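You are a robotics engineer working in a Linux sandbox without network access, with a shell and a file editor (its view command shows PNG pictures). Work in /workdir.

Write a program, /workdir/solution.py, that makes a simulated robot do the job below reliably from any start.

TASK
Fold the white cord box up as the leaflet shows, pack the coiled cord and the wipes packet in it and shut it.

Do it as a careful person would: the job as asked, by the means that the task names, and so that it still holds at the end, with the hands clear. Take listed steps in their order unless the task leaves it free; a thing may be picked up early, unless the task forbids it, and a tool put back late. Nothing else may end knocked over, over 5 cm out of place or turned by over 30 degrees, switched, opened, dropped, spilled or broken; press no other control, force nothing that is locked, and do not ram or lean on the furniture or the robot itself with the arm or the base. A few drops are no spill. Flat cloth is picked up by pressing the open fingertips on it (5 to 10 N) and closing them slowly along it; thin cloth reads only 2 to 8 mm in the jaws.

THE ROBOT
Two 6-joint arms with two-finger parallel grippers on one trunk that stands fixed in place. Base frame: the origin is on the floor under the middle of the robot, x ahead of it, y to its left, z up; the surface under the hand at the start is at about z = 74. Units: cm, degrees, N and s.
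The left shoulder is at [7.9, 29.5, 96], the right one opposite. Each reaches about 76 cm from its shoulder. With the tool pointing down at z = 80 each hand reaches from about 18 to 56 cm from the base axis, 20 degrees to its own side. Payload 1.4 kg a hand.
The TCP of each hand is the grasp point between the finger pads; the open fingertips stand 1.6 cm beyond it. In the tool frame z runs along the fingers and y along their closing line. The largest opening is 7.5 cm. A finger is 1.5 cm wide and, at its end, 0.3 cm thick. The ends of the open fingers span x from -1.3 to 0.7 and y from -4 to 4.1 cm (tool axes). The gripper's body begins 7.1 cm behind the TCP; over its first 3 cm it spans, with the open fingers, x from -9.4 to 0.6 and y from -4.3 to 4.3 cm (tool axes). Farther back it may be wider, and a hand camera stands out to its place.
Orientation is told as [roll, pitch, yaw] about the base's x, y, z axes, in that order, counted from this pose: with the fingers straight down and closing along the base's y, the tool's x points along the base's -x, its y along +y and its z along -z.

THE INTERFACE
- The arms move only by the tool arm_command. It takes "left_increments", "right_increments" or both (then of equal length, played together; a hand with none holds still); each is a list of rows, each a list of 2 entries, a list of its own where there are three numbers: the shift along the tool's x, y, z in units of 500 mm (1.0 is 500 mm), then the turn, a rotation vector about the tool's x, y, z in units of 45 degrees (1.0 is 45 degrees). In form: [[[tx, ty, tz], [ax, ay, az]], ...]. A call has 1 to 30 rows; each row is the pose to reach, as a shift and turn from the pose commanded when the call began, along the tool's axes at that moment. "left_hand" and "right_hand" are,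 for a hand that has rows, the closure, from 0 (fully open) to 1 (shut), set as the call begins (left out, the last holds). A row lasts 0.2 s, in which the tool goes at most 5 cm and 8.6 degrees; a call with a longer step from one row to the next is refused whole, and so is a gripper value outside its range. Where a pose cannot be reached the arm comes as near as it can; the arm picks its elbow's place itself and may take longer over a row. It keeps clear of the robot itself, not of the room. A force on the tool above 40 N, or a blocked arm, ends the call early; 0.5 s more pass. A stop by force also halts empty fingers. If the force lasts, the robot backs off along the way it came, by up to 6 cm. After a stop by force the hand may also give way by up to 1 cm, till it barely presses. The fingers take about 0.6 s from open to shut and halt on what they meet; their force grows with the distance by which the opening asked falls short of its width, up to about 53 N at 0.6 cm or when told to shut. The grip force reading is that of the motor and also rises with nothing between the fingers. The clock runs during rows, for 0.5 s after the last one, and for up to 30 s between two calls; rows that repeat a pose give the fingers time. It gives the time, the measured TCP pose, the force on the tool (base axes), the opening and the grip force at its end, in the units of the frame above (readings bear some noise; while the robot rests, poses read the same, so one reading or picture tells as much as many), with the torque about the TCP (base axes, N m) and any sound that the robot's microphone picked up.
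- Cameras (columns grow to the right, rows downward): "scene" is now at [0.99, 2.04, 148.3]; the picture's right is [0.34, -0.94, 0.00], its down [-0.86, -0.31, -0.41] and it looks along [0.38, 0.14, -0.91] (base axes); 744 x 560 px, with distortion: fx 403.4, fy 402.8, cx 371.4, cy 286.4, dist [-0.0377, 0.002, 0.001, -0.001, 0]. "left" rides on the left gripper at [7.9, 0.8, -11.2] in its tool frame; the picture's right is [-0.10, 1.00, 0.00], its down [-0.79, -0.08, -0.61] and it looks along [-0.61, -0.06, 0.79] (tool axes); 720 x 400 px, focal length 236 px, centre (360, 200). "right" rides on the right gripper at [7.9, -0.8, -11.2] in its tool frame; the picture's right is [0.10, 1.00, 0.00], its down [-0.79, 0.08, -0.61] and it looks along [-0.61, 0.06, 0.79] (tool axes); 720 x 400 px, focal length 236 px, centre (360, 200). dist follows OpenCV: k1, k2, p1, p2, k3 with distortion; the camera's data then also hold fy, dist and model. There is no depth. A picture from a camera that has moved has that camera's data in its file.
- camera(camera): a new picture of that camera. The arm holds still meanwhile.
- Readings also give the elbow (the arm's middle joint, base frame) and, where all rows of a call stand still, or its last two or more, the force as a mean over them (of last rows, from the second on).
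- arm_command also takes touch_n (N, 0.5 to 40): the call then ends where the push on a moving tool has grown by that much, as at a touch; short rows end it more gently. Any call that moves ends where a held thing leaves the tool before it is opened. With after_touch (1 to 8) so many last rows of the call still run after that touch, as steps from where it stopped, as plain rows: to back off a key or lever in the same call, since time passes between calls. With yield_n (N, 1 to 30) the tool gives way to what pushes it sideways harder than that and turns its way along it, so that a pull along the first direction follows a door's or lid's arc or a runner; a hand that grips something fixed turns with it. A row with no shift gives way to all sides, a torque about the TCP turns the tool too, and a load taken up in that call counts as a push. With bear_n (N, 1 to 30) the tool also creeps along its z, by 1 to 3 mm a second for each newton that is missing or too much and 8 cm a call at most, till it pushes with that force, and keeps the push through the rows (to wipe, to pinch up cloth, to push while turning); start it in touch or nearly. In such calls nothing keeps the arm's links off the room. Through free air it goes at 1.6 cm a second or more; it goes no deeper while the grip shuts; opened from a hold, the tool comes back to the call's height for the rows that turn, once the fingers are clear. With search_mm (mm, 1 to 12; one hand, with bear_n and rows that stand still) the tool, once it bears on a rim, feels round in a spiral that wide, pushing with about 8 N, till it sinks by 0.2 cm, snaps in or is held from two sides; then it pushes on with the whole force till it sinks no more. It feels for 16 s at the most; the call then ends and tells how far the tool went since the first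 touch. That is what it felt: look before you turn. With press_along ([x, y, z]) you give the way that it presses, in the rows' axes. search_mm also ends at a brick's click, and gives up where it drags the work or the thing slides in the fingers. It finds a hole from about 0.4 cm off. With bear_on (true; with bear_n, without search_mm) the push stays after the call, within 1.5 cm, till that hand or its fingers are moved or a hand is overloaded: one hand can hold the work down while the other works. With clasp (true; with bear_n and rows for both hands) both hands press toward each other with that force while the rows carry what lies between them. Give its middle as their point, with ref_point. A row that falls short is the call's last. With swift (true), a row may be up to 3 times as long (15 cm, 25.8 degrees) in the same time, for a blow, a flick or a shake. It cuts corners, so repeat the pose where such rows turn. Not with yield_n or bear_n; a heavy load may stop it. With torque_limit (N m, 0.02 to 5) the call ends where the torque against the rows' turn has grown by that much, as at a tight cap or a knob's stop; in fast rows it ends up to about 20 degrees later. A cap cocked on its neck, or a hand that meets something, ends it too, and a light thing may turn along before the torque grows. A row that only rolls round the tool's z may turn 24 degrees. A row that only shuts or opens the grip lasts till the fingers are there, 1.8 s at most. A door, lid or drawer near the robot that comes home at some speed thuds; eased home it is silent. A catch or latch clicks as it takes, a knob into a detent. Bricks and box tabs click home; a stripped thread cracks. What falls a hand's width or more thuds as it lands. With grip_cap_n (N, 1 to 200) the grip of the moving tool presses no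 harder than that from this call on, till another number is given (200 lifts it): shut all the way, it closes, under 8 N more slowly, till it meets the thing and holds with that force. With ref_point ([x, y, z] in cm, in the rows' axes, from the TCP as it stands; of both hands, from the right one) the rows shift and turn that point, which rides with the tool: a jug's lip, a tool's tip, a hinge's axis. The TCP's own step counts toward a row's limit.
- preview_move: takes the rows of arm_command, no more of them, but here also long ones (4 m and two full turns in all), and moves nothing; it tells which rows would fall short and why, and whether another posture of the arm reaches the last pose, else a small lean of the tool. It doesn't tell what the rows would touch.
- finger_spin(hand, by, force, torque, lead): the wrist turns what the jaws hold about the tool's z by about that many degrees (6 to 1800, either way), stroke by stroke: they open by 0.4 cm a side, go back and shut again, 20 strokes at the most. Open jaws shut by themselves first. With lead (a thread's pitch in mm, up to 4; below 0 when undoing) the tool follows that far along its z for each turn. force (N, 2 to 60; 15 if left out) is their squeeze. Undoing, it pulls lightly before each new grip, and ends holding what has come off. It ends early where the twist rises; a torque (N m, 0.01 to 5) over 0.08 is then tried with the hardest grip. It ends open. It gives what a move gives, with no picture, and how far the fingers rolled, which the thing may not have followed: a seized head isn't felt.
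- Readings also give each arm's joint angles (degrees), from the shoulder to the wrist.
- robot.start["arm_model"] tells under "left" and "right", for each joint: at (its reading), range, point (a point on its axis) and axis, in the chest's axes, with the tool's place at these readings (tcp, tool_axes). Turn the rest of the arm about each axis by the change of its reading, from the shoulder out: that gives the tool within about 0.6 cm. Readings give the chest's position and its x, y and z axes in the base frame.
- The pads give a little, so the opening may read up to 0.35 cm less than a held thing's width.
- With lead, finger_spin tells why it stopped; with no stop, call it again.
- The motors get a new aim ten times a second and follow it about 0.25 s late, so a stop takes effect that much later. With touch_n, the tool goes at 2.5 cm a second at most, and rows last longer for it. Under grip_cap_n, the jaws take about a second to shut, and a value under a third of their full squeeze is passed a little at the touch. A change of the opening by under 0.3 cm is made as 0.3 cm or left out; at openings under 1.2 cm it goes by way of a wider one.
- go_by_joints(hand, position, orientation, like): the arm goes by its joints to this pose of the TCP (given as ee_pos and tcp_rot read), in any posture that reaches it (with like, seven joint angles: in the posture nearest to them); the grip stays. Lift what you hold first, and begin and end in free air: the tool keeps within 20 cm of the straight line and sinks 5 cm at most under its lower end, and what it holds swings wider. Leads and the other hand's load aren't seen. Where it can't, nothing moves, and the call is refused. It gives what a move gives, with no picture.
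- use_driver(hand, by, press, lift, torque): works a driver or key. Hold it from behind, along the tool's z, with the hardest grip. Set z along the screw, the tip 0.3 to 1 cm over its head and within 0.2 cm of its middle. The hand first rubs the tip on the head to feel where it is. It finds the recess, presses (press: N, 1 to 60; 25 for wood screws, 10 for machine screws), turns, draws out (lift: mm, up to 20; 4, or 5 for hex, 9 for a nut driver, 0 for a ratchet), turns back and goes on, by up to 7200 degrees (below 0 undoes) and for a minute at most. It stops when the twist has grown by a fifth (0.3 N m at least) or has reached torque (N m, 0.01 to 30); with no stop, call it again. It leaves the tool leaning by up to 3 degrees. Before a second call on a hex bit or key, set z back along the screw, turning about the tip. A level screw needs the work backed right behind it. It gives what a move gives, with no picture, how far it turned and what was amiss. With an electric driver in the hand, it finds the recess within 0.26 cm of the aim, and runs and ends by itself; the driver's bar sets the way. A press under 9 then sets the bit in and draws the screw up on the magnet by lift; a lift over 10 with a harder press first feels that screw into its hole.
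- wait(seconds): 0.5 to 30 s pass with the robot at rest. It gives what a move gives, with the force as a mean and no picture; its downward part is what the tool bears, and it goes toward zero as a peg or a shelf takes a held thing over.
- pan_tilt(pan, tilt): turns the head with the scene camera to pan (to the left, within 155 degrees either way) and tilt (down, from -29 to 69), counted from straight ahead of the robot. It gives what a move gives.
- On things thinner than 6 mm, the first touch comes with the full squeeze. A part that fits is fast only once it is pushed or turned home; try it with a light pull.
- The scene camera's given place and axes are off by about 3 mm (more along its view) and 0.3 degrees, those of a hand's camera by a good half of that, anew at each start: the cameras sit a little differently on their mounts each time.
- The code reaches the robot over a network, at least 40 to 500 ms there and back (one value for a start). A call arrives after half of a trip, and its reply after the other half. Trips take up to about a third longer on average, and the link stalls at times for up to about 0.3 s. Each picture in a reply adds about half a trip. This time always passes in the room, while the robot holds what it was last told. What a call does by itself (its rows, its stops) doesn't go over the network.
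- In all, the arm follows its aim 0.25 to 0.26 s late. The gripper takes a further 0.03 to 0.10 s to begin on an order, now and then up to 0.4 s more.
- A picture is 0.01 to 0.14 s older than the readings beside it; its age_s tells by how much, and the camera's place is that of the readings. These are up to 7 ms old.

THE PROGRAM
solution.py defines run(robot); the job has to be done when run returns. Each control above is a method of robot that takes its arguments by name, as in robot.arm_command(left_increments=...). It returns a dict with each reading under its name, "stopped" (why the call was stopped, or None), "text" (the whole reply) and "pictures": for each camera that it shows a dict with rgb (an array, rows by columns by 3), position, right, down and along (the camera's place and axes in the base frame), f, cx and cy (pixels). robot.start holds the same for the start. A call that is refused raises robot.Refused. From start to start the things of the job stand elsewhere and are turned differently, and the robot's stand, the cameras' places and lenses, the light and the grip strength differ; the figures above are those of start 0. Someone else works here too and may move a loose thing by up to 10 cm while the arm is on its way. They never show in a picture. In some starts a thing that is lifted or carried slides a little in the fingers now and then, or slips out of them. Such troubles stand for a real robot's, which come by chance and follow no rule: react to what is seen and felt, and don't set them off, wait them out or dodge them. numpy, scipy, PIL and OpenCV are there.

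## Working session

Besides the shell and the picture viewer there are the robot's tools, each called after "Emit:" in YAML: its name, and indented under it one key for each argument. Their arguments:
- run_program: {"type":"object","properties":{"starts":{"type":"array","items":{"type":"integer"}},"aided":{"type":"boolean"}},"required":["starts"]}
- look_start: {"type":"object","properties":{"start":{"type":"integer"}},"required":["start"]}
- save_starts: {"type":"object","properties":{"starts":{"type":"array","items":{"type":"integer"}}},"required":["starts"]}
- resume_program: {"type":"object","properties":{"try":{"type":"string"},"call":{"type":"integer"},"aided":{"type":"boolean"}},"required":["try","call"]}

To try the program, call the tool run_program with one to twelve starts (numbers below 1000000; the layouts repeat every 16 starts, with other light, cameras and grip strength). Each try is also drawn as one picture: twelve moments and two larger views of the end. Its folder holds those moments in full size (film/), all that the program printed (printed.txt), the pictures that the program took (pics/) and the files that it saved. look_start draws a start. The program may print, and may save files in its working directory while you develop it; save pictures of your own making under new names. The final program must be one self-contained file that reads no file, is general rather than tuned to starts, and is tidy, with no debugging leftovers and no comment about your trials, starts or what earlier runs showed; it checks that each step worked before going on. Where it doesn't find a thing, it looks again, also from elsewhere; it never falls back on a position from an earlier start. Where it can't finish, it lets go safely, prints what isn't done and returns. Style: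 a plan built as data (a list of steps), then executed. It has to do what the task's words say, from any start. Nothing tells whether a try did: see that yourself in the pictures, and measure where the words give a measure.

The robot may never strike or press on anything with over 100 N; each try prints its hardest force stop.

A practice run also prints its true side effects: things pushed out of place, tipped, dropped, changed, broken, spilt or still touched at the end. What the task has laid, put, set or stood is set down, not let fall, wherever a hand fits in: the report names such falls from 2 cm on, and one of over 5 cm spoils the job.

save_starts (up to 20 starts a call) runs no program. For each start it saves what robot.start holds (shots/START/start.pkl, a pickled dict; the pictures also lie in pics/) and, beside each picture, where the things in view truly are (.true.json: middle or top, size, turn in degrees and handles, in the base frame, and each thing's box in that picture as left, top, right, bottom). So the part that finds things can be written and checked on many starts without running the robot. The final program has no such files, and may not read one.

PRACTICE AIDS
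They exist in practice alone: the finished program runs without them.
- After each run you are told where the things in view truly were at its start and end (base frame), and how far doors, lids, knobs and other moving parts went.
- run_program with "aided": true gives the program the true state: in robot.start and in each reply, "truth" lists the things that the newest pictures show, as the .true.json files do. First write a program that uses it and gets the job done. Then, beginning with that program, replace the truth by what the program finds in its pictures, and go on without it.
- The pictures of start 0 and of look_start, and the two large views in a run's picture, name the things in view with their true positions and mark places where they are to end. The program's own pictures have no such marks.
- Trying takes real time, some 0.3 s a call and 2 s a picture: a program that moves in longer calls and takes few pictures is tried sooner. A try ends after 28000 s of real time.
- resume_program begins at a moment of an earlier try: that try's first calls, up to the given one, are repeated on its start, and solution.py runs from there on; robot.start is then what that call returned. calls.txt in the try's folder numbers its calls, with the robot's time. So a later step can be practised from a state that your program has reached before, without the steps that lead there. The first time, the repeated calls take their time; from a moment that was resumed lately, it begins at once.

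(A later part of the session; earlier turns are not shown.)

```bash
cd /workdir; cat src/g_fold.py src/h_pack.py
```

```text
# ---------------------------------------------------------------- folding

SIDE_UPRIGHT = 86                           # degrees, of a side while it is pinched
ROLLED = {"left side": 89, "right side": 89, "front wall": 89, "wall top": 82, "inner wall": 97}
SHUT = {"back wall": 89, "lid": 92, "lid flap": 86}


class Folder(Hands):
    """The leaflet's steps. Card springs back, so each fold is taken well past its final angle."""

    def fold_side(self, side):
        name, other = side + " side", OTHER[side]
        self.guesses = [{name: 0}, {name: 40}, {name: 80}]
        if self.angles.get(name, 0) < 25:
            self.hold(other, *((4.0, 7.5, lean()) if other + " side" in self.angles else (4.5, 12.8, lean(-10))), 14)
            self.pry_side(side)
            self.hold(other, 0, 2, lean(-20), 20)
        else:
            self.hold(other, 0, 2, lean(-20), 20)
            self.go(side, ((0, 16, 8), lean(-30)), ((0, 15, 1.2), lean(-55)), grips={side: 0})

        def at(angle, force):
            v, w = polar(3.3, angle) + polar(0.45, angle - 90)
            return (0, 8.42 + v, max(0.15 + w, 0.3)), lean(-55 + angle / 15), (0, *polar(force, angle + 90))
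        self.go(side, *[at(angle, 5) for angle in steps(15, 145, 10)], step=0.6, rest=10)
        self.go(side, *[at(angle, 0) for angle in steps(135, 55, 10)], step=0.8)
        self.confirm(name, 66, 96)

    def pry_side(self, side):
        """Lift the side's cut edge by friction, and turn a fingertip in under it."""
        u, v, push, slant = 4.0, 13.1, (0, -8, 0), turn((0, 0, 1), -20)

        def corner(tip, rotation, push=NO_PUSH):
            return tip, rotation, push, FAR_CORNER
        self.go(side, corner((u, v + 1.5, 7), slant @ DOWN), corner((u, v + 1, 2), slant @ DOWN), grips={side: 0})
        self.rig.settle(side)
        self.go(side, corner((u, v + 0.6, 0), slant @ DOWN, (0, 0, -2)), corner((u, v, 0), slant @ DOWN, (0, -8, -2)),
                corner((u, v, 2), slant @ DOWN, push), step=0.4)
        self.go(side, *[corner((u, v, 2), rotation, push) for rotation in (
            slant @ lean(0, -30), slant @ lean(-36, -30), lean(-36, -30), lean(-50, -30))], swing=3)
        self.go(side, corner((u - 2, v - 0.5, 1.8), lean(-56, -25), (0, -6, 0)),
                corner((u - 5, v - 1.5, 1.3), lean(-60, -10), (0, -4, 0)),
                ((0, v - 2.3, 1.0), lean(-60), (0, -3, 0)), ((1, v - 2.3, 1.0), lean(-60)), step=0.4, swing=3)

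    def fold_ear(self, wall, end):
        name, ahead, outward = "%s %s ear" % (wall, end), 1 if end == "back" else -1, SIGN[wall]
        side, flipped = wall if end == "back" else "right", name == "right front ear"

        def at(angle, hand_angle=0):
            """The tool pose that pinches the ear from above. Flipped, the fingers' sloping edges face its hinge."""
            hand_angle = max(angle, hand_angle)
            axes, panel = (self.box @ panel_poses({wall + " side": SIDE_UPRIGHT, name: a})[name] for a in (hand_angle, angle))
            radial, upward = ahead * axes[:3, 0], outward * axes[:3, 1]
            tilt = 5 if flipped else np.interp(hand_angle, (100, 160), (0, 15))
            rotation = np.c_[-radial, np.cross(upward, radial), -upward] @ turn((0, 1, 0), tilt) @ turn((0, 0, 1), 180 * flipped)
            return finger_pose(apply(panel, (ahead * 10.1, outward * (10.7 if flipped else 10.1), CARD / 2)), rotation)
        now = self.measure(name) if name in self.angles else 0
        self.hold(OTHER[side], *((16, 6.5, lean(-25)) if end == "back" else (0, 15, lean(-20))), 16)
        first = self.first_reachable(side, now + np.arange(0, 60, 3), lambda a: (up(6) @ at(now, a), at(now, a), at(a)))
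        self.follow(side, [self.within_reach(side, up(6) @ at(60)), up(6) @ at(now, first)], grips={side: 5}, step=4, swing=8)
        self.follow(side, [at(now, first)])
        self.rig.settle(side)
        self.follow(side, [at(first)], grips={side: 0}, step=0.4, rest=3, grip_cap_n=200)
        self.rig.grip(side, 0)
        self.angles[name] = now
        self.check_pinch(side, name)
        self.follow(side, [at(angle) for angle in steps(first, 120, 8)])
        last = self.first_reachable(side, range(165, 120, -3), lambda a: [at(a)])
        self.follow(side, [at(angle) for angle in steps(120, last, 8)], rest=10)
        self.check_pinch(side, name)
        self.follow(side, [at(angle) for angle in steps(last, 93 if end == "back" else 84, 8)])
        self.rig.grip(side, 2.5)
        self.angles[name] = 91
        self.confirm(name, 78, 102)

    def side_grip(self, u, flipped=False):
        """The tool's pose, in the box frame, that pinches the standing right side."""
        panel = panel_poses({"right side": SIDE_UPRIGHT})["right side"]
        along, upward = panel[:3, 0], -panel[:3, 1]
        rotation = np.c_[-along, np.cross(upward, along), -upward] @ turn((0, 0, 1), 180 * flipped) @ turn((0, 1, 0), -15)
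        return finger_pose(apply(panel, (u, -10.4, CARD / 2)), rotation)

    def front_grip(self, height=2.0):
        """The same for the rolled front wall."""
        return finger_pose((-5.95, 0, height), lean(0, 0, -90))

    def reach_under_front(self):
        """Tip the tray by its far side, so that a fingertip can slip under the flat front wall."""
        self.go("right", ((2, 19, 8), lean(-30)), ((2, 19, 2.5), lean(-52)), grips={"right": 0})
        grip = self.side_grip(2.0, flipped=True)
        self.take_wall("left", grip, 3.5, 200)
        tilts = [self.box @ hinge_pose(np.array([0, 8.42, 0]), (1, 0, 0), -angle) @ grip for angle in steps(0, 16, 4)]
        self.follow("left", [self.within_reach("left", tilt) for tilt in tilts])
        self.go("right", ((2, 17, 1.0), lean(-52)), ((2, 14, 1.0), lean(-52)), step=1.0)
        self.follow("left", [self.within_reach("left", tilt) for tilt in tilts[:0:-1]])
        self.rig.grip("left", 3)

    def roll_front_wall(self):
        side = "right"
        self.guesses = [{"front wall": 10, "wall top": 5, "inner wall": 4}, {"front wall": 0, "wall top": 0, "inner wall": 0}]
        self.reach_under_front()
        self.hold("left", -1.5, 1.5, lean(-25), 20)
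        expect(self.measure("front wall") > 3, "the fingertip is not under the front wall")
        self.guesses += [{"front wall": 45, "wall top": top, "inner wall": top / 2} for top in (0, 45)] + [ROLLED]

        def rising(angle):
            y, w = polar(8.6, angle) + polar(0.4, angle - 90)
            return (0, 6.27 + y, 0.15 + w), lean(np.interp(angle, (15, 60, 85), (-50, -32, -5))), (0, *polar(2, angle + 90))

        def rolling(front, top, inner):
            """The leading fingertip on the inner wall, and the opening at which the other one backs the front wall."""
            u, _, w = apply(panel_poses({"front wall": front, "wall top": top, "inner wall": inner})["inner wall"], (-15.1, 0, -0.1))
            opening = 6.75 + u if top + inner > 110 else 5.8
            return self.spot(side, (0, -u, w - 0.3 * min(1, top / 60)), lean(-3), NO_PUSH, (0, -opening / 2 - 0.1, 0)).pose, opening
        self.go(side, *[rising(angle) for angle in steps(15, 83, 8)], step=0.8)
        self.rig.move({side: [Spot(rolling(82, 5, 5)[0], self.rig.arms[side].push)]}, {side: 5.8}, step=0.8)
        for state in ((92, 15, 10), (92, 35, 12), (92, 55, 13), (91, 70, 12), (91, 82, 10), (88, 70, 8), (78, 60, 4), (68, 55, 2),
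                      (75, 62, 4), (83, 75, 9), (85, 86, 12), (86, 92, 14), (88, 92, 25), (88, 92, 40), (88, 92, 55), (88, 92, 66)):
            self.rig.press_to(side, *rolling(*state), limit=14, within=0.25)
        self.withdraw("left", 8)
        self.aside("left")
        for opening in (2.2, 1.4, 0.8):
            self.rig.press_to(side, self.spot(side, (0, 6.45 - opening / 2, 2.5), lean()).pose, opening, limit=15)
        self.rub_down()
        self.confirm("inner wall", 85, 110)

    def rub_down(self):
        """Slide the pinching fingers down the rolled wall, which drives its tabs into the floor, and let go."""
        for height in (1.8, 1.2, 0.6):
            if self.rig.clicks < 2:
                self.rig.press_to("right", self.box @ self.front_grip(height), 0.8, limit=15)
        self.ease("right")
        self.rig.grip("right", 3, grip_cap_n=200)

    def click_tabs(self):
        if self.rig.clicks < 2:
            self.take_wall("right", self.front_grip(3.0), 4, 25)
            self.rub_down()
            self.aside()
        expect(self.rig.clicks >= 2, "the tabs have not clicked")

    def raise_lid(self):
        side, grip = "left", self.front_grip()
        self.guesses = [{"back wall": angle, "lid": 0} for angle in (0, 20, 32, 44)] + [{"back wall": 5, "lid": 4}]
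        self.go(side, ((0, 30, 8), lean(-30)), ((0, 29, 2.5), lean(-50)), grips={side: 0})
        if self.angles.get("back wall", 0) < 10:
            self.take_wall("right", grip, 4, 20)
            tilts = [self.box @ hinge_pose(np.array([-6.4, 0, 0]), (0, 1, 0), -angle) @ grip for angle in steps(0, 10, 3)]
            self.follow("right", tilts)
            self.go(side, ((0, 27, 1.0), lean(-50)), ((0, 24, 1.0), lean(-50)), step=1.0)
            self.follow("right", tilts[:0:-1])
            self.rig.grip("right", 3.5, grip_cap_n=200)
        self.hold("right", -1.5, -1, lean(-20), 20)

        def rising(angle, force):
            y, w = polar(17.6, angle) + polar(0.4, angle - 90)
            return (0, 6.23 + y, 0.15 + w), lean(np.interp(angle, (10, 60, 95), (-50, -45, -35))), (0, *polar(force, angle + 90))
        self.go(side, *[rising(angle, 1.5) for angle in steps(8, 97, 5)], step=1.2, rest=10)
        self.go(side, *[rising(angle, 0) for angle in steps(92, 38, 5)], step=1.2)
        self.go(side, ((0, 26, 12), lean(-45)))
        self.confirm("back wall", 33, 60)

    def fold_wing(self, wall):
        side, name, outward = "left", wall + " lid wing", SIGN[wall]
        now = self.measure(name) if name in self.angles else 0
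        self.hold("right", -1.5, -1, lean(-20), 20)
        rest = self.angles["back wall"]

        def at(angle, back_wall=65, hand_angle=0):
            """The tool pose that pinches the wing from the lid's free edge."""
            hand_angle = max(angle, hand_angle)
            axes, panel = (self.box @ panel_poses({"back wall": back_wall, name: a})[name] for a in (hand_angle, angle))
            radial, upward = outward * axes[:3, 1], axes[:3, 0]
            rotation = np.c_[-radial, np.cross(upward, radial), -upward] @ turn((0, 1, 0), np.interp(hand_angle, (100, 160), (0, 12)))
            return finger_pose(apply(panel, (18.6, outward * 10.4, CARD / 2)), rotation)
        first = self.first_reachable(side, now + np.arange(0, 60, 3),
                                     lambda a: (at(now, rest, a) @ back(7), at(now, rest, a), at(a, rest)))
        self.follow(side, [at(now, rest, 70) @ back(9), at(now, rest, first) @ back(7)], grips={side: 6})
        self.follow(side, [at(now, rest, first)])
        self.rig.settle(side)
        self.follow(side, [at(first, rest)], grips={side: 0}, step=0.4, rest=3, grip_cap_n=200)
        self.rig.grip(side, 0)
        self.angles[name] = now
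        self.check_pinch(side, name)
        self.follow(side, [at(angle, np.interp(angle, (first, max(first, 90)), (rest, 65))) for angle in steps(first, 120, 8)])
        last = self.first_reachable(side, range(153, 120, -3), lambda a: [at(a)])
        self.follow(side, [at(angle) for angle in steps(120, last, 8)], rest=10)
        self.check_pinch(side, name)
        self.follow(side, [at(angle, np.interp(angle, (88, last), (rest, 65))) for angle in steps(last, 88, 8)])
        self.rig.grip(side, 3)
        self.withdraw(side, 8)
        self.angles[name] = 88
        self.confirm(name, 82, 104)

    def fold_flap(self):
        """The flap is creased only lightly: its spring against the front wall is what keeps the lid shut."""
        side, name = "left", "lid flap"
        self.hold("right", -1.5, -0.8, lean(-28), 20)
        rest, now = self.angles["back wall"], self.angles.get(name, 0)

        def at(angle, back_wall):
            panel = self.box @ panel_poses({"back wall": back_wall, name: angle})[name]
            upward, across = panel[:3, 0], panel[:3, 1]
            return finger_pose(apply(panel, (23.9, 0, CARD / 2)), np.c_[across, np.cross(across, upward), -upward])
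        self.follow(side, [self.within_reach(side, at(30, rest) @ back(8)), at(now, rest) @ back(5), at(now, rest)], grips={side: 5})
        self.rig.settle(side)
        self.rig.grip(side, 0, grip_cap_n=200)
        self.check_pinch(side, name)
        self.angles[name] = 30
        lowered = self.first_reachable(side, range(26, 8, -2), lambda back_wall: [at(102, back_wall + 2)])
        self.follow(side, [at(40, 40), at(80, 32), at(102, lowered)], step=1, swing=4, rest=5)
        self.check_pinch(side, name)
        self.follow(side, [at(80, 32), at(58, rest)], step=1, swing=4)
        self.rig.grip(side, 3)
        self.withdraw(side, 5)
        self.angles[name] = 55
        self.confirm("back wall", 30, 60)

    def shut_lid(self):
        side = "left"
        self.approach({"right": [self.grip_at("right", (-3.5, 7, 9), lean(-58))]}, 0)
        self.go("right", ((-3.5, 5.85, 6), lean(-58)))
        self.rig.settle("right", within=0.15)
        self.go("right", ((-3.5, 5.85, 5.1), lean(-58)), ((-3.5, 5.85, 5.1), lean(-58), (0, 0, -8)), step=0.4)
        self.locate()
        rest = self.angles["back wall"]
        self.guesses = [SHUT] + [{"back wall": wall, "lid": lid, "lid flap": 60} for wall in (45, 55) for lid in (0, 20, 45)]

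        def at(back_wall, lid, flap, roll, gap=-0.35):
            """The leading fingertip on the flap, and the opening at which the other one is on the lid."""
            poses = panel_poses({"back wall": back_wall, "lid": lid, "lid flap": flap})
            point = apply(poses["lid flap"], (25.6, 0, -gap))
            across = np.array([np.cos(np.radians(roll)), 0, np.sin(np.radians(roll))])
            opening = min(6, apply(inverse(poses["lid"]), point)[2] / -(poses["lid"][:3, 2] @ across)) if flap > 90 else 5.5
            return self.spot(side, (0, point[0], point[2]), lean(roll), NO_PUSH, (0, -opening / 2, 0)).pose, opening

        def on_lid(angle, radius, roll):
            u, _, w = apply(panel_poses({"back wall": 90, "lid": angle})["lid"], (10.92 + radius, 0, 0))
            return Spot(self.spot(side, (0, u, w), lean(roll), NO_PUSH, (0, opening / 2, 0)).pose, (0, 0, -4))
        self.follow(side, [at(rest, 0, 58, -45, 4)[0], at(rest, 0, 58, -45, 0.5)[0]], grips={side: 5.5})
        for state in ((55, 0, 55, -35), (62, 3, 60, -28), (68, 4, 72, -24), (72, 5, 88, -22), (80, 7, 97, -20),
                      (89, 12, 100, -14), (90, 24, 102, -6), (90, 36, 104, 2), (90, 48, 106, 9),
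                      (89, 56, 110, 13), (88, 64, 112, 15), (87, 70, 112, 15), (87, 75, 108, 15)):
            tool, opening = at(*state)
            self.rig.press_to(side, tool, opening, limit=10)
        self.rig.move({side: [on_lid(78, 6.6, 8), on_lid(82, 7.2, 0)]}, step=0.6)
        self.withdraw("right", 8)
        self.rig.move({side: [on_lid(86, 7.4, -6), on_lid(89, 7.5, -12)]}, step=0.6, rest=3)
        self.rise(side, 12)
        self.aside()
        self.rig.wait(3)
        self.locate()
        expect(self.angles["back wall"] + self.angles["lid"] > 172, "the lid stands open")


# ---------------------------------------------------------------- carrying and packing

SIGHTS = (((2, 6, 10), (0, 0, 0)), ((6, 10, 5), (-35, 0, 0)), ((-2, 9, 4.5), (-25, -10, -40)),
          ((2, 2, 4.5), (-20, 0, 30)), ((-2, 3, 4.5), (-10, -15, 0)), ((8, 6, 4.5), (-10, -20, -20)))
STEEP_SIGHTS = (((-1, 12, 4), (-55, 0, 0)), ((1, 7, 4), (0, 0, -90)), ((1, 5, 4), (0, 0, -150)), ((-3, 6, 4), (0, 0, 45)))
CLASPS = ((4.0, 13.27, -5), (-14.0, 8.17, -12))     # u, v and roll of the fingertips at the flat blank's edges


class Thing:
    """What goes in the box: which hand takes it, where and how (in its own frame), and its place in the box."""

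    def __init__(self, side, tip, pitch, opening, width, half_size, parking, packed):
        self.side, self.tip, self.pitch, self.opening, self.width = side, tip, pitch, opening, width
        self.footprint = np.array([(x, y, 0) for x in (-1, 0, 1) for y in (-1, 0, 1)]) * (*half_size, 0)
        self.parking, self.packed = parking, packed


THINGS = {
    "cord": Thing("left", (0, -CORD_RADIUS, 0.3), 0, 4.0, CORD_WALL, (4.2, 4.2), (47, 42), flat_pose(0.6, -3.0, 180, CARD)),
    "wipes": Thing("right", (0, 0, 0.45), -10, 6.5, WIPES_SIZE[1], (3.5, 3.3), (52, -22), flat_pose(-0.3, 4.75, 0, CARD)),
}


class Job(Folder):
    """Lays out the work, moves the box between its working places, and packs it."""

    def __init__(self, robot):
        super().__init__(robot)
        self.table = None
        self.places = {}
        self.loose = list(THINGS)
        self.taken_from = None              # (hand, tool pose) while the cord or the wipes are held

    def survey(self):
        self.rig.move({side: [Spot(ASIDE[side])] for side in HANDS}, step=4)
        self.locate()
        self.rig.camera_lift += camera_lift(self.view, self.box)
        self.locate()
        self.table = table = Table(self.view, self.box)
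        x = max(33, table.near + 7)
        self.places = {"flat": flat_pose(np.clip(33, table.near + 4, table.far - 28), max(0, table.right + 21), 0, TABLE_Z),
                       "sideways": flat_pose(x, -1, 90, TABLE_Z),
                       "farther out": flat_pose(max(x, 38), -6, 90, TABLE_Z),
                       "packing": flat_pose(x, 3 + 0.85 * (x - 33), 90, TABLE_Z)}
        for name in THINGS:
            self.find(name)

    def sight_hand(self, side, sights):
        """The arm's readings are some degrees off: learn by how much from the hand's pictures of the flat blank."""
        self.locate()
        before, arm = self.box, self.rig.arms[side]
        frame = flat_pose(*np.clip(self.box[:2, 3], (35, -3), (41, 6)), 0, TABLE_Z) @ mirror(side)
        known, served = len(arm.sightings), 0
        for tip, angles in sights:
            tool = self.leant(side, frame @ finger_pose(tip, rpy(*angles)) @ mirror(side), 20)
            if tool is not None:
                self.follow(side, [tool], grips={side: 7.5}, step=4, swing=8)
                served += self.rig.sight(side, self.box, {})
        self.aside()
        self.locate()
        if not close_to(before, self.box, 0.2, 0.5):
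            del arm.sightings[known:]
            raise Failure("the blank has been moved")
        expect(served >= len(sights) - 2, "the %s hand's camera does not make out the blank" % side)

    # ------------------------------------------------------------ the box

    def arrange(self, place):
        """See that the box stands at a working place, with nothing lying in the way of the work to come."""
        goal = self.places[place]
        for _ in range(7):
            self.locate()
            if any(self.clear_away(name, place) for name in self.loose):
                continue
            if close_to(self.box, goal, 2.0, 4.5):
                return
            if self.angles.get("right side", 0) < 45:
                self.carry_blank(goal)
            elif self.angles.get("inner wall", 0) < 70:
                self.slide_box(goal, self.side_grip(0), 3.5, 200)
            else:
                self.slide_box(goal, self.front_grip(), 4, 20)
            self.aside()
        raise Failure("the box does not come to its working place")

    def way(self, start, goal):
        """The box's poses from one place to another, kept off the leaflet."""
        way = between(start, goal, 0.8, 2)
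        ends = [max(corners[:, 0].max() for corners in panel_corners(box, self.angles)) for box in [start] + way]
        far = max(self.table.far - 1, ends[0], ends[-1])
        return [pose((min(0, far - end), 0, 0)) @ box for box, end in zip(way, ends[1:])]

    def carry_blank(self, goal):
        """Clasp the flat blank by two opposite edges and carry it as far toward the goal as the hands reach."""
        def grip(side, box, clasp, gap, height):
            u, v, roll = clasp
            twist = -0.4 * SIGN[side] * heading(box)
            return mirror(side) @ finger_pose((u, v + gap, height), lean(roll, 0, twist)) @ mirror(side)

        def fits(box, clasp):
            tools = {side: box @ grip(side, box, clasp, 0, 1.2) for side in HANDS}
            return all(tool[0, 3] > 24 and self.leant(side, tool, 12) is not None for side, tool in tools.items())

        def go(spots, **options):
            """spots: (the blank's pose, gap, height, inward push, downward push)"""
            self.rig.move({side: [Spot(self.within_reach(side, box @ grip(side, box, clasp, gap, height)),
                                       box[:3, :3] @ (0, -SIGN[side] * inward, -downward))
                                  for box, gap, height, inward, downward in spots] for side in HANDS}, **options)
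        abreast = pose((0, goal[1, 3] - self.box[1, 3], 0)) @ self.box
        ways = self.way(self.box, goal), self.way(self.box, abreast) + self.way(abreast, goal)
        choices = [(clasp, list(takewhile(lambda box: fits(box, clasp), [self.box] + way))) for clasp in CLASPS for way in ways]
        choices = [(clasp, way) for clasp, way in choices if len(way) > 1]
        expect(choices, "the hands cannot clasp the blank where it lies")
        clasp, way = min(choices, key=lambda choice: len(between(choice[1][-1], goal, 0.8, 2)))
        self.approach({side: [grip(side, self.box, clasp, 1, 7)] for side in HANDS}, 0)
        start, end = self.box, way[-1]
        go([(start, 1, 1.5, 0, 0)])
        self.rig.settle(*HANDS)
        go([(start, 0.7, 0, 0, 2), (start, 0, 0, 8, 2), (start, 0, 1.2, 8, 0)], step=0.4)
        go([(box, 0, 1.2, 8, 0) for box in way[1:]])
        go([(end, 0, 0.3, 8, 0), (end, 0.3, 0.3, 0, 0), (end, 1, 0.6, 0, 0)], step=0.4)
        self.box = end

    def slide_box(self, goal, grip, opening, force):
        self.take_wall("right", grip, opening, force)
        self.follow("right", [self.within_reach("right", up(0.35) @ box @ grip) for box in [self.box] + self.way(self.box, goal)])
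        self.follow("right", [self.within_reach("right", goal @ grip)])
        self.rig.grip("right", opening - 0.5, grip_cap_n=200)
        self.box = goal

    # ------------------------------------------------------------ the cord and the wipes

    def spot_thing(self, name, view, lift=0.0):
        """The thing's pose in a view, turned to suit the hand that takes it; or None."""
        found = find_cord(view, lift) if name == "cord" else find_wipes(view, self.table.cells, lift)
        return found if found is None or -85 < heading(found) < 95 else found @ flat_pose(0, 0, 180)

    def find(self, name):
        """Look in the last picture, then through the hands, then with the head turned."""
        views = chain([self.view], map(self.rig.hand_view, HANDS), map(self.rig.scene_view, HEAD_TURNS[::-1]))
        found = next((found for found in (self.spot_thing(name, view) for view in views) if found is not None), None)
        expect(found is not None, "the %s cannot be seen" % name)
        return found

    def clear_away(self, name, place):
        """Move a thing out of the space that the card and the hands will sweep. Tells if it had to be moved."""
        thing, lying, boxes = THINGS[name], self.find(name), [self.box]
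        for goal in [place] + ["sideways"] * (place == "flat"):
            boxes += self.way(boxes[-1], self.places[goal])
        hands = apply(self.places["flat"], [(-20, 29, 0), (13, 29, 0), (13, -29, 0), (-20, -29, 0)])
        swept = on_map([hands] + [corners for box in boxes[::2] for corners in panel_corners(box, self.angles)])
        bare = find_mat(self.view) | (np.linalg.norm(MAP - lying[:3, 3], axis=2) < 6.5)
        room = np.minimum(distance_to(swept | (MAP[..., 0] < 29)), distance_to(~bare) + 1)
        sites = MAP[np.linalg.norm(MAP[..., :2] - thing.parking, axis=2) < 22]
        sites = sites[np.linalg.norm(sites[:, :2] - self.rig.arms[thing.side].points[0, :2], axis=1) < 49.5]
        clearances = np.minimum(look_up(room, sites[:, None] + thing.footprint).min(axis=1), 3.5)
        best = np.argmax(clearances - 0.03 * np.linalg.norm(sites[:, :2] - thing.parking, axis=1))
        if look_up(room, apply(lying, thing.footprint)).min() > min(1.5, clearances[best] - 1):
            return False
        grip = self.pick_up(name, lying, 0)
        self.put_down(name, [pose(sites[best]) @ grip], thing.opening)
        return True

    def pick_up(self, name, lying, pitch):
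        """Gives the tool's pose in the thing's frame."""
        thing = THINGS[name]
        side, grip = thing.side, finger_pose(thing.tip, lean(0, pitch))
        for _ in range(4):
            self.follow(side, [self.within_reach(side, up(7) @ lying @ grip)], grips={side: thing.opening}, step=4, swing=8)
            before, lying = lying, self.spot_thing(name, self.rig.hand_view(side))
            expect(lying is not None, "the %s no longer lie there" % name)
            if close_to(before, lying @ flat_pose(0, 0, 180), 2, 30):
                lying = lying @ flat_pose(0, 0, 180)
            if close_to(before, lying, 2, 30):
                break
        tool = self.within_reach(side, lying @ grip)
        self.follow(side, [self.within_reach(side, up(3) @ tool)])
        self.rig.settle(side)
        self.follow(side, [tool], step=1.0)
        self.rig.grip(side, 0, grip_cap_n=12)
        self.check_held(name)
        self.taken_from, self.rig.carrying = (side, tool), True
        self.rise(side, 8)
        return inverse(lying) @ tool

    def check_held(self, name):
        thing = THINGS[name]
        expect(-0.6 < self.rig.arms[thing.side].width - thing.width < 0.6, "the hand does not hold the " + name)

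    def put_down(self, name, tools, opening):
        """Carry the thing over these tool poses, and set it down at the last."""
        side = THINGS[name].side
        self.follow(side, [self.within_reach(side, up(7) @ tool) for tool in tools])
        self.check_held(name)
        self.rig.settle(side)
        self.follow(side, [self.within_reach(side, tools[-1])], step=1.0)
        self.release(side, opening)
        self.aside()

    def release(self, side, opening):
        self.taken_from, self.rig.carrying = None, False
        self.rig.grip(side, opening, grip_cap_n=200)
        self.rise(side)

    def is_packed(self, name):
        found = self.spot_thing(name, self.view, CARD)
        return found is not None and (np.abs(apply(inverse(self.box), found[:3, 3])[:2]) < (3.5, 7)).all()

    def pack(self, name):
        thing = THINGS[name]
        if name in self.loose:
            self.loose.remove(name)
        grip = self.pick_up(name, self.find(name), thing.pitch)
        self.locate()
        tool = self.box @ thing.packed @ grip
        round_the_lid = [pose((self.box[0, 3] + 14 - tool[0, 3], y - tool[1, 3], 0)) @ tool
                         for y in (self.rig.target[thing.side][1, 3], tool[1, 3])] if thing.side == "left" else []
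        self.put_down(name, round_the_lid + [tool], thing.width + 1.0)
        self.locate()
        expect(self.is_packed(name), "the %s did not end in the box" % name)

    def let_go(self):
        """After a failed step: put back what is carried, free the fingers, and take the hands aside."""
        self.rig.start_over()
        if self.taken_from:
            side, tool = self.taken_from
            self.rig.carrying = False
            if self.rig.grip(side, 0) > 0.5:
                self.rise(side)
                self.follow(side, [self.within_reach(side, up(7) @ tool), tool])
            self.release(side, min(7.5, self.rig.arms[side].width + 2))
        for side, arm in self.rig.arms.items():
            if apply(self.rig.target[side], (0, 0, TIP))[2] < TABLE_Z + 21:
                if arm.width > 0.08:
                    self.rig.grip(side, min(7.5, arm.width + 2), grip_cap_n=200)
                self.withdraw(side, 7)
        self.aside()
```

```bash
cd /workdir; cat src/i_plan.py src/x_dev.py
```

```text
# ---------------------------------------------------------------- the plan

ATTEMPTS = 4
PLAN = [
    # what is done, where the box has to stand for it, how, and with what
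    ("find the blank, the cord and the wipes", None, Job.survey),
    ("gauge the left hand", None, Job.sight_hand, "left", SIGHTS),
    ("gauge the right hand", None, Job.sight_hand, "right", SIGHTS),
    ("gauge the left hand in steep poses", "flat", Job.sight_hand, "left", STEEP_SIGHTS),
    ("gauge the right hand in steep poses", "flat", Job.sight_hand, "right", STEEP_SIGHTS),
    ("fold up the right side", "flat", Job.fold_side, "right"),
    ("fold up the left side", "flat", Job.fold_side, "left"),
    ("fold in the right back ear", "flat", Job.fold_ear, "right", "back"),
    ("fold in the left back ear", "flat", Job.fold_ear, "left", "back"),
    ("fold in the left front ear", "sideways", Job.fold_ear, "left", "front"),
    ("fold in the right front ear", "sideways", Job.fold_ear, "right", "front"),
    ("roll the front wall over the ears", "sideways", Job.roll_front_wall),
    ("click the tabs home", None, Job.click_tabs),
    ("raise the back wall and the lid", "farther out", Job.raise_lid),
    ("fold the lid's right wing", "farther out", Job.fold_wing, "right"),
    ("fold the lid's left wing", "farther out", Job.fold_wing, "left"),
    ("fold the lid's flap", "farther out", Job.fold_flap),
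    ("pack the cord", "packing", Job.pack, "cord"),
    ("pack the wipes", "packing", Job.pack, "wipes"),
    ("shut the lid", "packing", Job.shut_lid),
]


def attempt(job, words, place, action, *arguments):
    """Try a step once. Tells if it worked; if not, the hands have let go."""
    try:
        if place:
            job.arrange(place)
        action(job, *arguments)
        job.guesses = []
        return True
    except (Failure, job.rig.robot.Refused) as failure:
        print("Could not %s: %s." % (words, failure))
    for _ in range(ATTEMPTS):
        try:
            job.let_go()
            break
        except (Failure, job.rig.robot.Refused) as failure:
            print("Could not let go: %s." % failure)
    return False


def execute(job, plan):
    for index, step in enumerate(plan):
        if not any(attempt(job, *step) for _ in range(ATTEMPTS)):
            print("Not done: %s." % "; ".join(words for words, *_ in plan[index:]))
            return
    print("The box is folded, packed and shut.")


def run(robot):
    execute(Job(robot), PLAN)


# ======== DEV
import pickle, time, sys, traceback
np.set_printoptions(precision=2, suppress=True, linewidth=200)
SHORT={'left side':'Ls','right side':'Rs','left front ear':'Lf','right front ear':'Rf','left back ear':'Lb','right back ear':'Rb','front wall':'F','wall top':'T','inner wall':'I','back wall':'B','lid':'D','left lid wing':'Lw','right lid wing':'Rw','lid flap':'P'}
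DEV={'job':None,'truth':None,'step':-1,'t0':time.time()}
LOG=open('log.txt','w',buffering=1)
def log(*a): print(*a,file=LOG)
_print=print
def print(*a,**k):
    _print(*a,**k)
    if 'file' not in k: _print('##',*a,file=LOG)
def truth_box(truth):
    T={t['name'][15:]:t for t in truth if t['name'].startswith('white cord box')}
    a=[];b=[]
    for n,p in (('left side',(0,8.42)),('right side',(0,-8.42)),('front wall',(-6.27,0)),('back wall',(6.23,0))):
        if n in T: a.append(p);b.append(T[n]['pivot'][:2])
    a.append((0,0));b.append(T['']['centre'][:2])
    a=np.array(a);b=np.array(b);A=a-a.mean(0);B=b-b.mean(0)
    yaw=np.degrees(np.arctan2((A[:,0]*B[:,1]-A[:,1]*B[:,0]).sum(),(A*B).sum()))
    c=b.mean(0)-turn((0,0,1),yaw)[:2,:2]@a.mean(0)
    return c[0],c[1],yaw
def told(things=False):
    tr=DEV['truth'];s=''
    if tr:
        T={t['name'][15:]:t for t in tr if t['name'].startswith('white cord box')}
        s+=' '.join('%s%.0f'%(SHORT[n],T[n]['now']) for n in SHORT if n in T and abs(T[n]['now'])>1.5)
        if '' in T: s+=' | %.1f %.1f %.1f y%.1f t%s'%(*T['']['centre'],truth_box(tr)[2],T['']['tilt'])
        if things:
            for t in tr:
                if t['name'] in('coiled cord','wipes packet'): s+=' %s(%.1f %.1f %.1f y%.0f t%s)'%(t['name'][0].upper(),*t['centre'],t['yaw'],t['tilt'])
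    return s
def where():
    f=sys._getframe(2);out=[]
    while f:
        if isinstance(f.f_locals.get('self'),Hands) and f.f_code.co_name[0]!='<' and f.f_code.co_name not in('go','follow'): out.append('%s:%d'%(f.f_code.co_name,f.f_lineno))
        f=f.f_back
    return '>'.join(x if i==len(out[:3])-1 or i==0 else x.split(':')[0] for i,x in enumerate(out[:3][::-1]))
class Counted:
    def __init__(s,robot,n=0): s.r=robot;s.n=n;s.start=robot.start;s.Refused=robot.Refused
    def __getattr__(s,k):
        f=getattr(s.r,k)
        def g(**kw):
            r=f(**kw);s.n+=1
            if r.get('truth'): DEV['truth']=r['truth']
            DEV['sides']=[h for h in HANDS if h+'_increments' in kw];DEV['kind']=k
            for l in re.findall('heard.*',r['text']): log('   SOUND',s.n,l[:100]);DEV.setdefault('sounds',[]).append((s.n,l[7:40]))
            if r.get('stopped'): log('   STOP',s.n,r['stopped'][:150])
            return r
        return g
_take=Rig.take
def take(self,reply):
    r=_take(self,reply);job=DEV['job']
    if job is not None and job.box is not None and DEV['kind']=='arm_command':
        s='';w=where()
        for h in DEV['sides']:
            a=self.arms[h];F=job.frame@mirror(h);t=np.linalg.inv(F)@a.true_pose()@[0,0,TIP,1];e=F[:3,:3].T@self.tip_error(h);p=F[:3,:3].T@a.push
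            s+=' %s(%.1f %.1f %.1f) e(%.1f %.1f %.1f) p(%.0f %.0f %.0f) w%.2f'%(h[0],*t[:3],*e,*p,a.width)
        log(self.robot.n,w,s,'|',told('pack' in w or 'pick' in w or 'put_down' in w))
    return r
Rig.take=take
_locate=Hands.locate
def locate(self):
    _locate(self)
    log(self.rig.robot.n,'LOC %.1f %.1f y%.1f'%(*self.box[:2,3],heading(self.box)),' '.join('%s%.0f'%(SHORT[n],self.angles[n]) for n in SHORT if n in self.angles),'||',told(True))
Hands.locate=locate
_sight=Rig.sight
def sight(self,side,box,angles):
    a=self.arms[side];g=a.seen_pose(a.q,a.play,a.error);ok=_sight(self,side,box,angles)
    if ok:
        d=inverse(g)@a.sightings[-1][2];e=inverse(a.seen_pose(a.q,a.play,a.error))@a.sightings[-1][2]
        log(self.robot.n,'SIGHT',side,to_rotvec(d[:3,:3]).round(1),d[:3,3].round(2),'after',to_rotvec(e[:3,:3]).round(1),e[:3,3].round(2))
    else: log(self.robot.n,'SIGHT',side,'failed')
    return ok
Rig.sight=sight
_spot=Job.spot_thing
def spot_thing(self,name,view,lift=0.0):
    f=_spot(self,name,view,lift)
    if view is not self.view or f is None or lift: log(self.rig.robot.n,'THING',name,None if f is None else '%.1f %.1f y%.0f'%(*f[:2,3],heading(f)),'||',told(True).split('|')[-1])
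    return f
Job.spot_thing=spot_thing
def save(job,index):
    r=job.rig
    st=dict(n=r.robot.n,index=index,arms={s:a.__dict__ for s,a in r.arms.items()},rig={k:v for k,v in r.__dict__.items() if k not in('arms','robot')},
            job={k:v for k,v in job.__dict__.items() if k not in('rig','view','table')},table=job.table and job.table.__dict__)
    pickle.dump(st,open('ck_%02d.pkl'%index,'wb'))
_attempt=attempt
def attempt(job,*step):
    i=[p[0] for p in PLAN].index(step[0]) if step[0] in [p[0] for p in PLAN] else 99
    log('==== step',i,step[0],'call',job.rig.robot.n,'t %.0f'%(time.time()-DEV['t0']))
    if i>=STOP: raise SystemExit
    ok=_attempt(job,*step)
    log('==== end',i,ok,told(True))
    if ok: save(job,i+1)
    else:
        DEV['fails']=DEV.get('fails',0)+1;print('  at call',job.rig.robot.n,told());save(job,100+i)
        if DEV['fails']>=MAXFAIL: raise SystemExit
    return ok
def run(robot):
    if STATE:
        import base64,zlib
        st=pickle.loads(zlib.decompress(base64.b64decode(STATE)))
        job=Job.__new__(Job);job.__dict__.update(st['job']);job.view=None
        job.table=Table.__new__(Table);job.table.__dict__.update(st['table'])
        rig=job.rig=Rig.__new__(Rig);rig.__dict__.update(st['rig']);rig.robot=Counted(robot,st['n']);rig.arms={}
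        for s,d in st['arms'].items():
            rig.arms[s]=Arm.__new__(Arm);rig.arms[s].__dict__.update(d)
        first=st['index']%100
    else: job=Job(Counted(robot));first=0
    DEV['job']=job
    try:
        if 'exp' in globals(): exp(job,first)
        else: execute(job,PLAN[first:])
    except SystemExit: pass
    except Exception: print(traceback.format_exc()[-900:])
    print('calls',job.rig.robot.n,told(True),DEV.get('sounds'))
```

```bash
cd /workdir; ls runs | tail -5; ls runs/058_start4 | head -40; ls runs/058_start4/pics | tail -20; grep -n "====" runs/058_start4/log.txt | tail -32
```

```text
054_start4
055_start4
056_start4
057_start4
058_start4
calls.txt
ck_01.pkl
ck_02.pkl
ck_03.pkl
ck_04.pkl
ck_05.pkl
ck_06.pkl
ck_07.pkl
ck_08.pkl
ck_09.pkl
ck_10.pkl
ck_106.pkl
ck_11.pkl
ck_112.pkl
ck_114.pkl
ck_118.pkl
ck_12.pkl
ck_13.pkl
ck_14.pkl
ck_15.pkl
ck_16.pkl
ck_17.pkl
ck_18.pkl
film
film.png
log.txt
pics
printed.txt
solution.py
637_scene.json
637_scene.png
639_scene.json
639_scene.png
649_scene.json
649_scene.png
652_left.json
652_left.png
660_scene.json
660_scene.png
671_scene.json
671_scene.png
672_scene.json
672_scene.png
675_right.json
675_right.png
683_scene.json
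683_scene.png
690_scene.json
690_scene.png
141:==== step 6 fold up the left side call 151 t 314
164:==== end 6 False Rs75 | 32.2 -1.4 74.2 y4.8 t0 C(46.8 41.1 74.8 y74 t0) W(52.3 -21.9 74.8 y180 t0)
166:==== step 6 fold up the left side call 172 t 379
208:==== end 6 True Ls75 Rs75 | 31.7 -1.5 74.1 y5.1 t0 C(46.8 41.1 74.8 y74 t0) W(52.3 -21.9 74.8 y180 t0)
209:==== step 7 fold in the right back ear call 213 t 472
244:==== end 7 True Ls75 Rs75 Rb91 | 32.3 0.2 74.2 y0.3 t0 C(46.8 41.1 74.8 y74 t0) W(52.3 -21.9 74.8 y180 t0)
245:==== step 8 fold in the left back ear call 247 t 570
268:==== end 8 True Ls75 Rs75 Lb92 Rb91 | 32.3 0.2 74.2 y0.3 t0 C(46.8 41.1 74.8 y74 t0) W(52.3 -21.9 74.8 y180 t0)
269:==== step 9 fold in the left front ear call 269 t 637
303:==== end 9 True  | 31.9 -0.9 74.2 y0.0 t0 C(46.8 41.1 74.8 y74 t0) W(52.3 -21.9 74.8 y180 t0)
304:==== step 10 fold in the right front ear call 302 t 729
327:==== end 10 True  | 31.5 -0.9 74.2 y86.3 t0 C(46.8 41.1 74.8 y74 t0) W(52.3 -21.9 74.8 y180 t0)
328:==== step 11 roll the front wall over the ears call 324 t 794
440:==== end 11 True F90 T70 | 31.7 -0.2 74.2 y85.9 t0 C(46.8 41.1 74.8 y74 t0) W(52.3 -21.9 74.8 y180 t0)
441:==== step 12 click the tabs home call 435 t 1008
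470:==== end 12 False Rf90 Lb90 F90 T73 I106 | 31.8 -0.1 74.1 y85.8 t0 C(46.8 41.1 74.8 y74 t0) W(52.3 -21.9 74.8 y180 t0)
472:==== step 12 click the tabs home call 462 t 1055
490:==== end 12 True Rf90 Lb90 F90 T79 I100 | 31.7 -0.3 74.2 y85.9 t0 C(46.8 41.1 74.8 y74 t0) W(52.3 -21.9 74.8 y180 t0)
491:==== step 13 raise the back wall and the lid call 478 t 1083
531:==== end 13 True Lf90 F90 T79 I100 | 37.0 -6.3 74.1 y89.1 t0 C(46.8 41.1 74.8 y74 t0) W(52.3 -21.9 74.8 y180 t0)
532:==== step 14 fold the lid's right wing call 517 t 1172
558:==== end 14 False Lf90 F90 T79 I100 | 36.9 -6.1 74.1 y90.0 t0 C(46.8 41.1 74.8 y74 t0) W(52.3 -21.9 74.8 y180 t0)
560:==== step 14 fold the lid's right wing call 541 t 1250
582:==== end 14 True Lf90 F90 T79 I100 | 36.8 -5.9 74.1 y90.0 t0 C(46.8 41.1 74.8 y74 t0) W(52.3 -21.9 74.8 y180 t0)
583:==== step 15 fold the lid's left wing call 562 t 1324
606:==== end 15 True Lf90 F90 T79 I100 Lw84 | 36.7 -5.7 74.1 y90.9 t0 C(46.8 41.1 74.8 y74 t0) W(52.3 -21.9 74.8 y180 t0)
607:==== step 16 fold the lid's flap call 584 t 1394
625:==== end 16 True Lf90 F90 T79 I100 Lw84 P52 | 36.6 -5.6 74.1 y91.8 t0 C(46.8 41.1 74.8 y74 t0) W(52.3 -21.9 74.8 y180 t0)
626:==== step 17 pack the cord call 601 t 1446
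662:==== end 17 True Lb90 Rb90 B33 Lw84 Rw86 P52 | 32.0 2.9 74.1 y90.0 t0 C(34.7 3.7 75.1 y-7 t0) W(52.3 -21.9 74.8 y180 t0)
663:==== step 18 pack the wipes call 636 t 1523
685:==== end 18 False Lb90 B34 Lw84 Rw86 P52 | 31.4 2.7 74.1 y88.2 t0 C(34.9 3.5 75.1 y-8 t0) W(26.8 2.7 75.1 y-90 t0)
```

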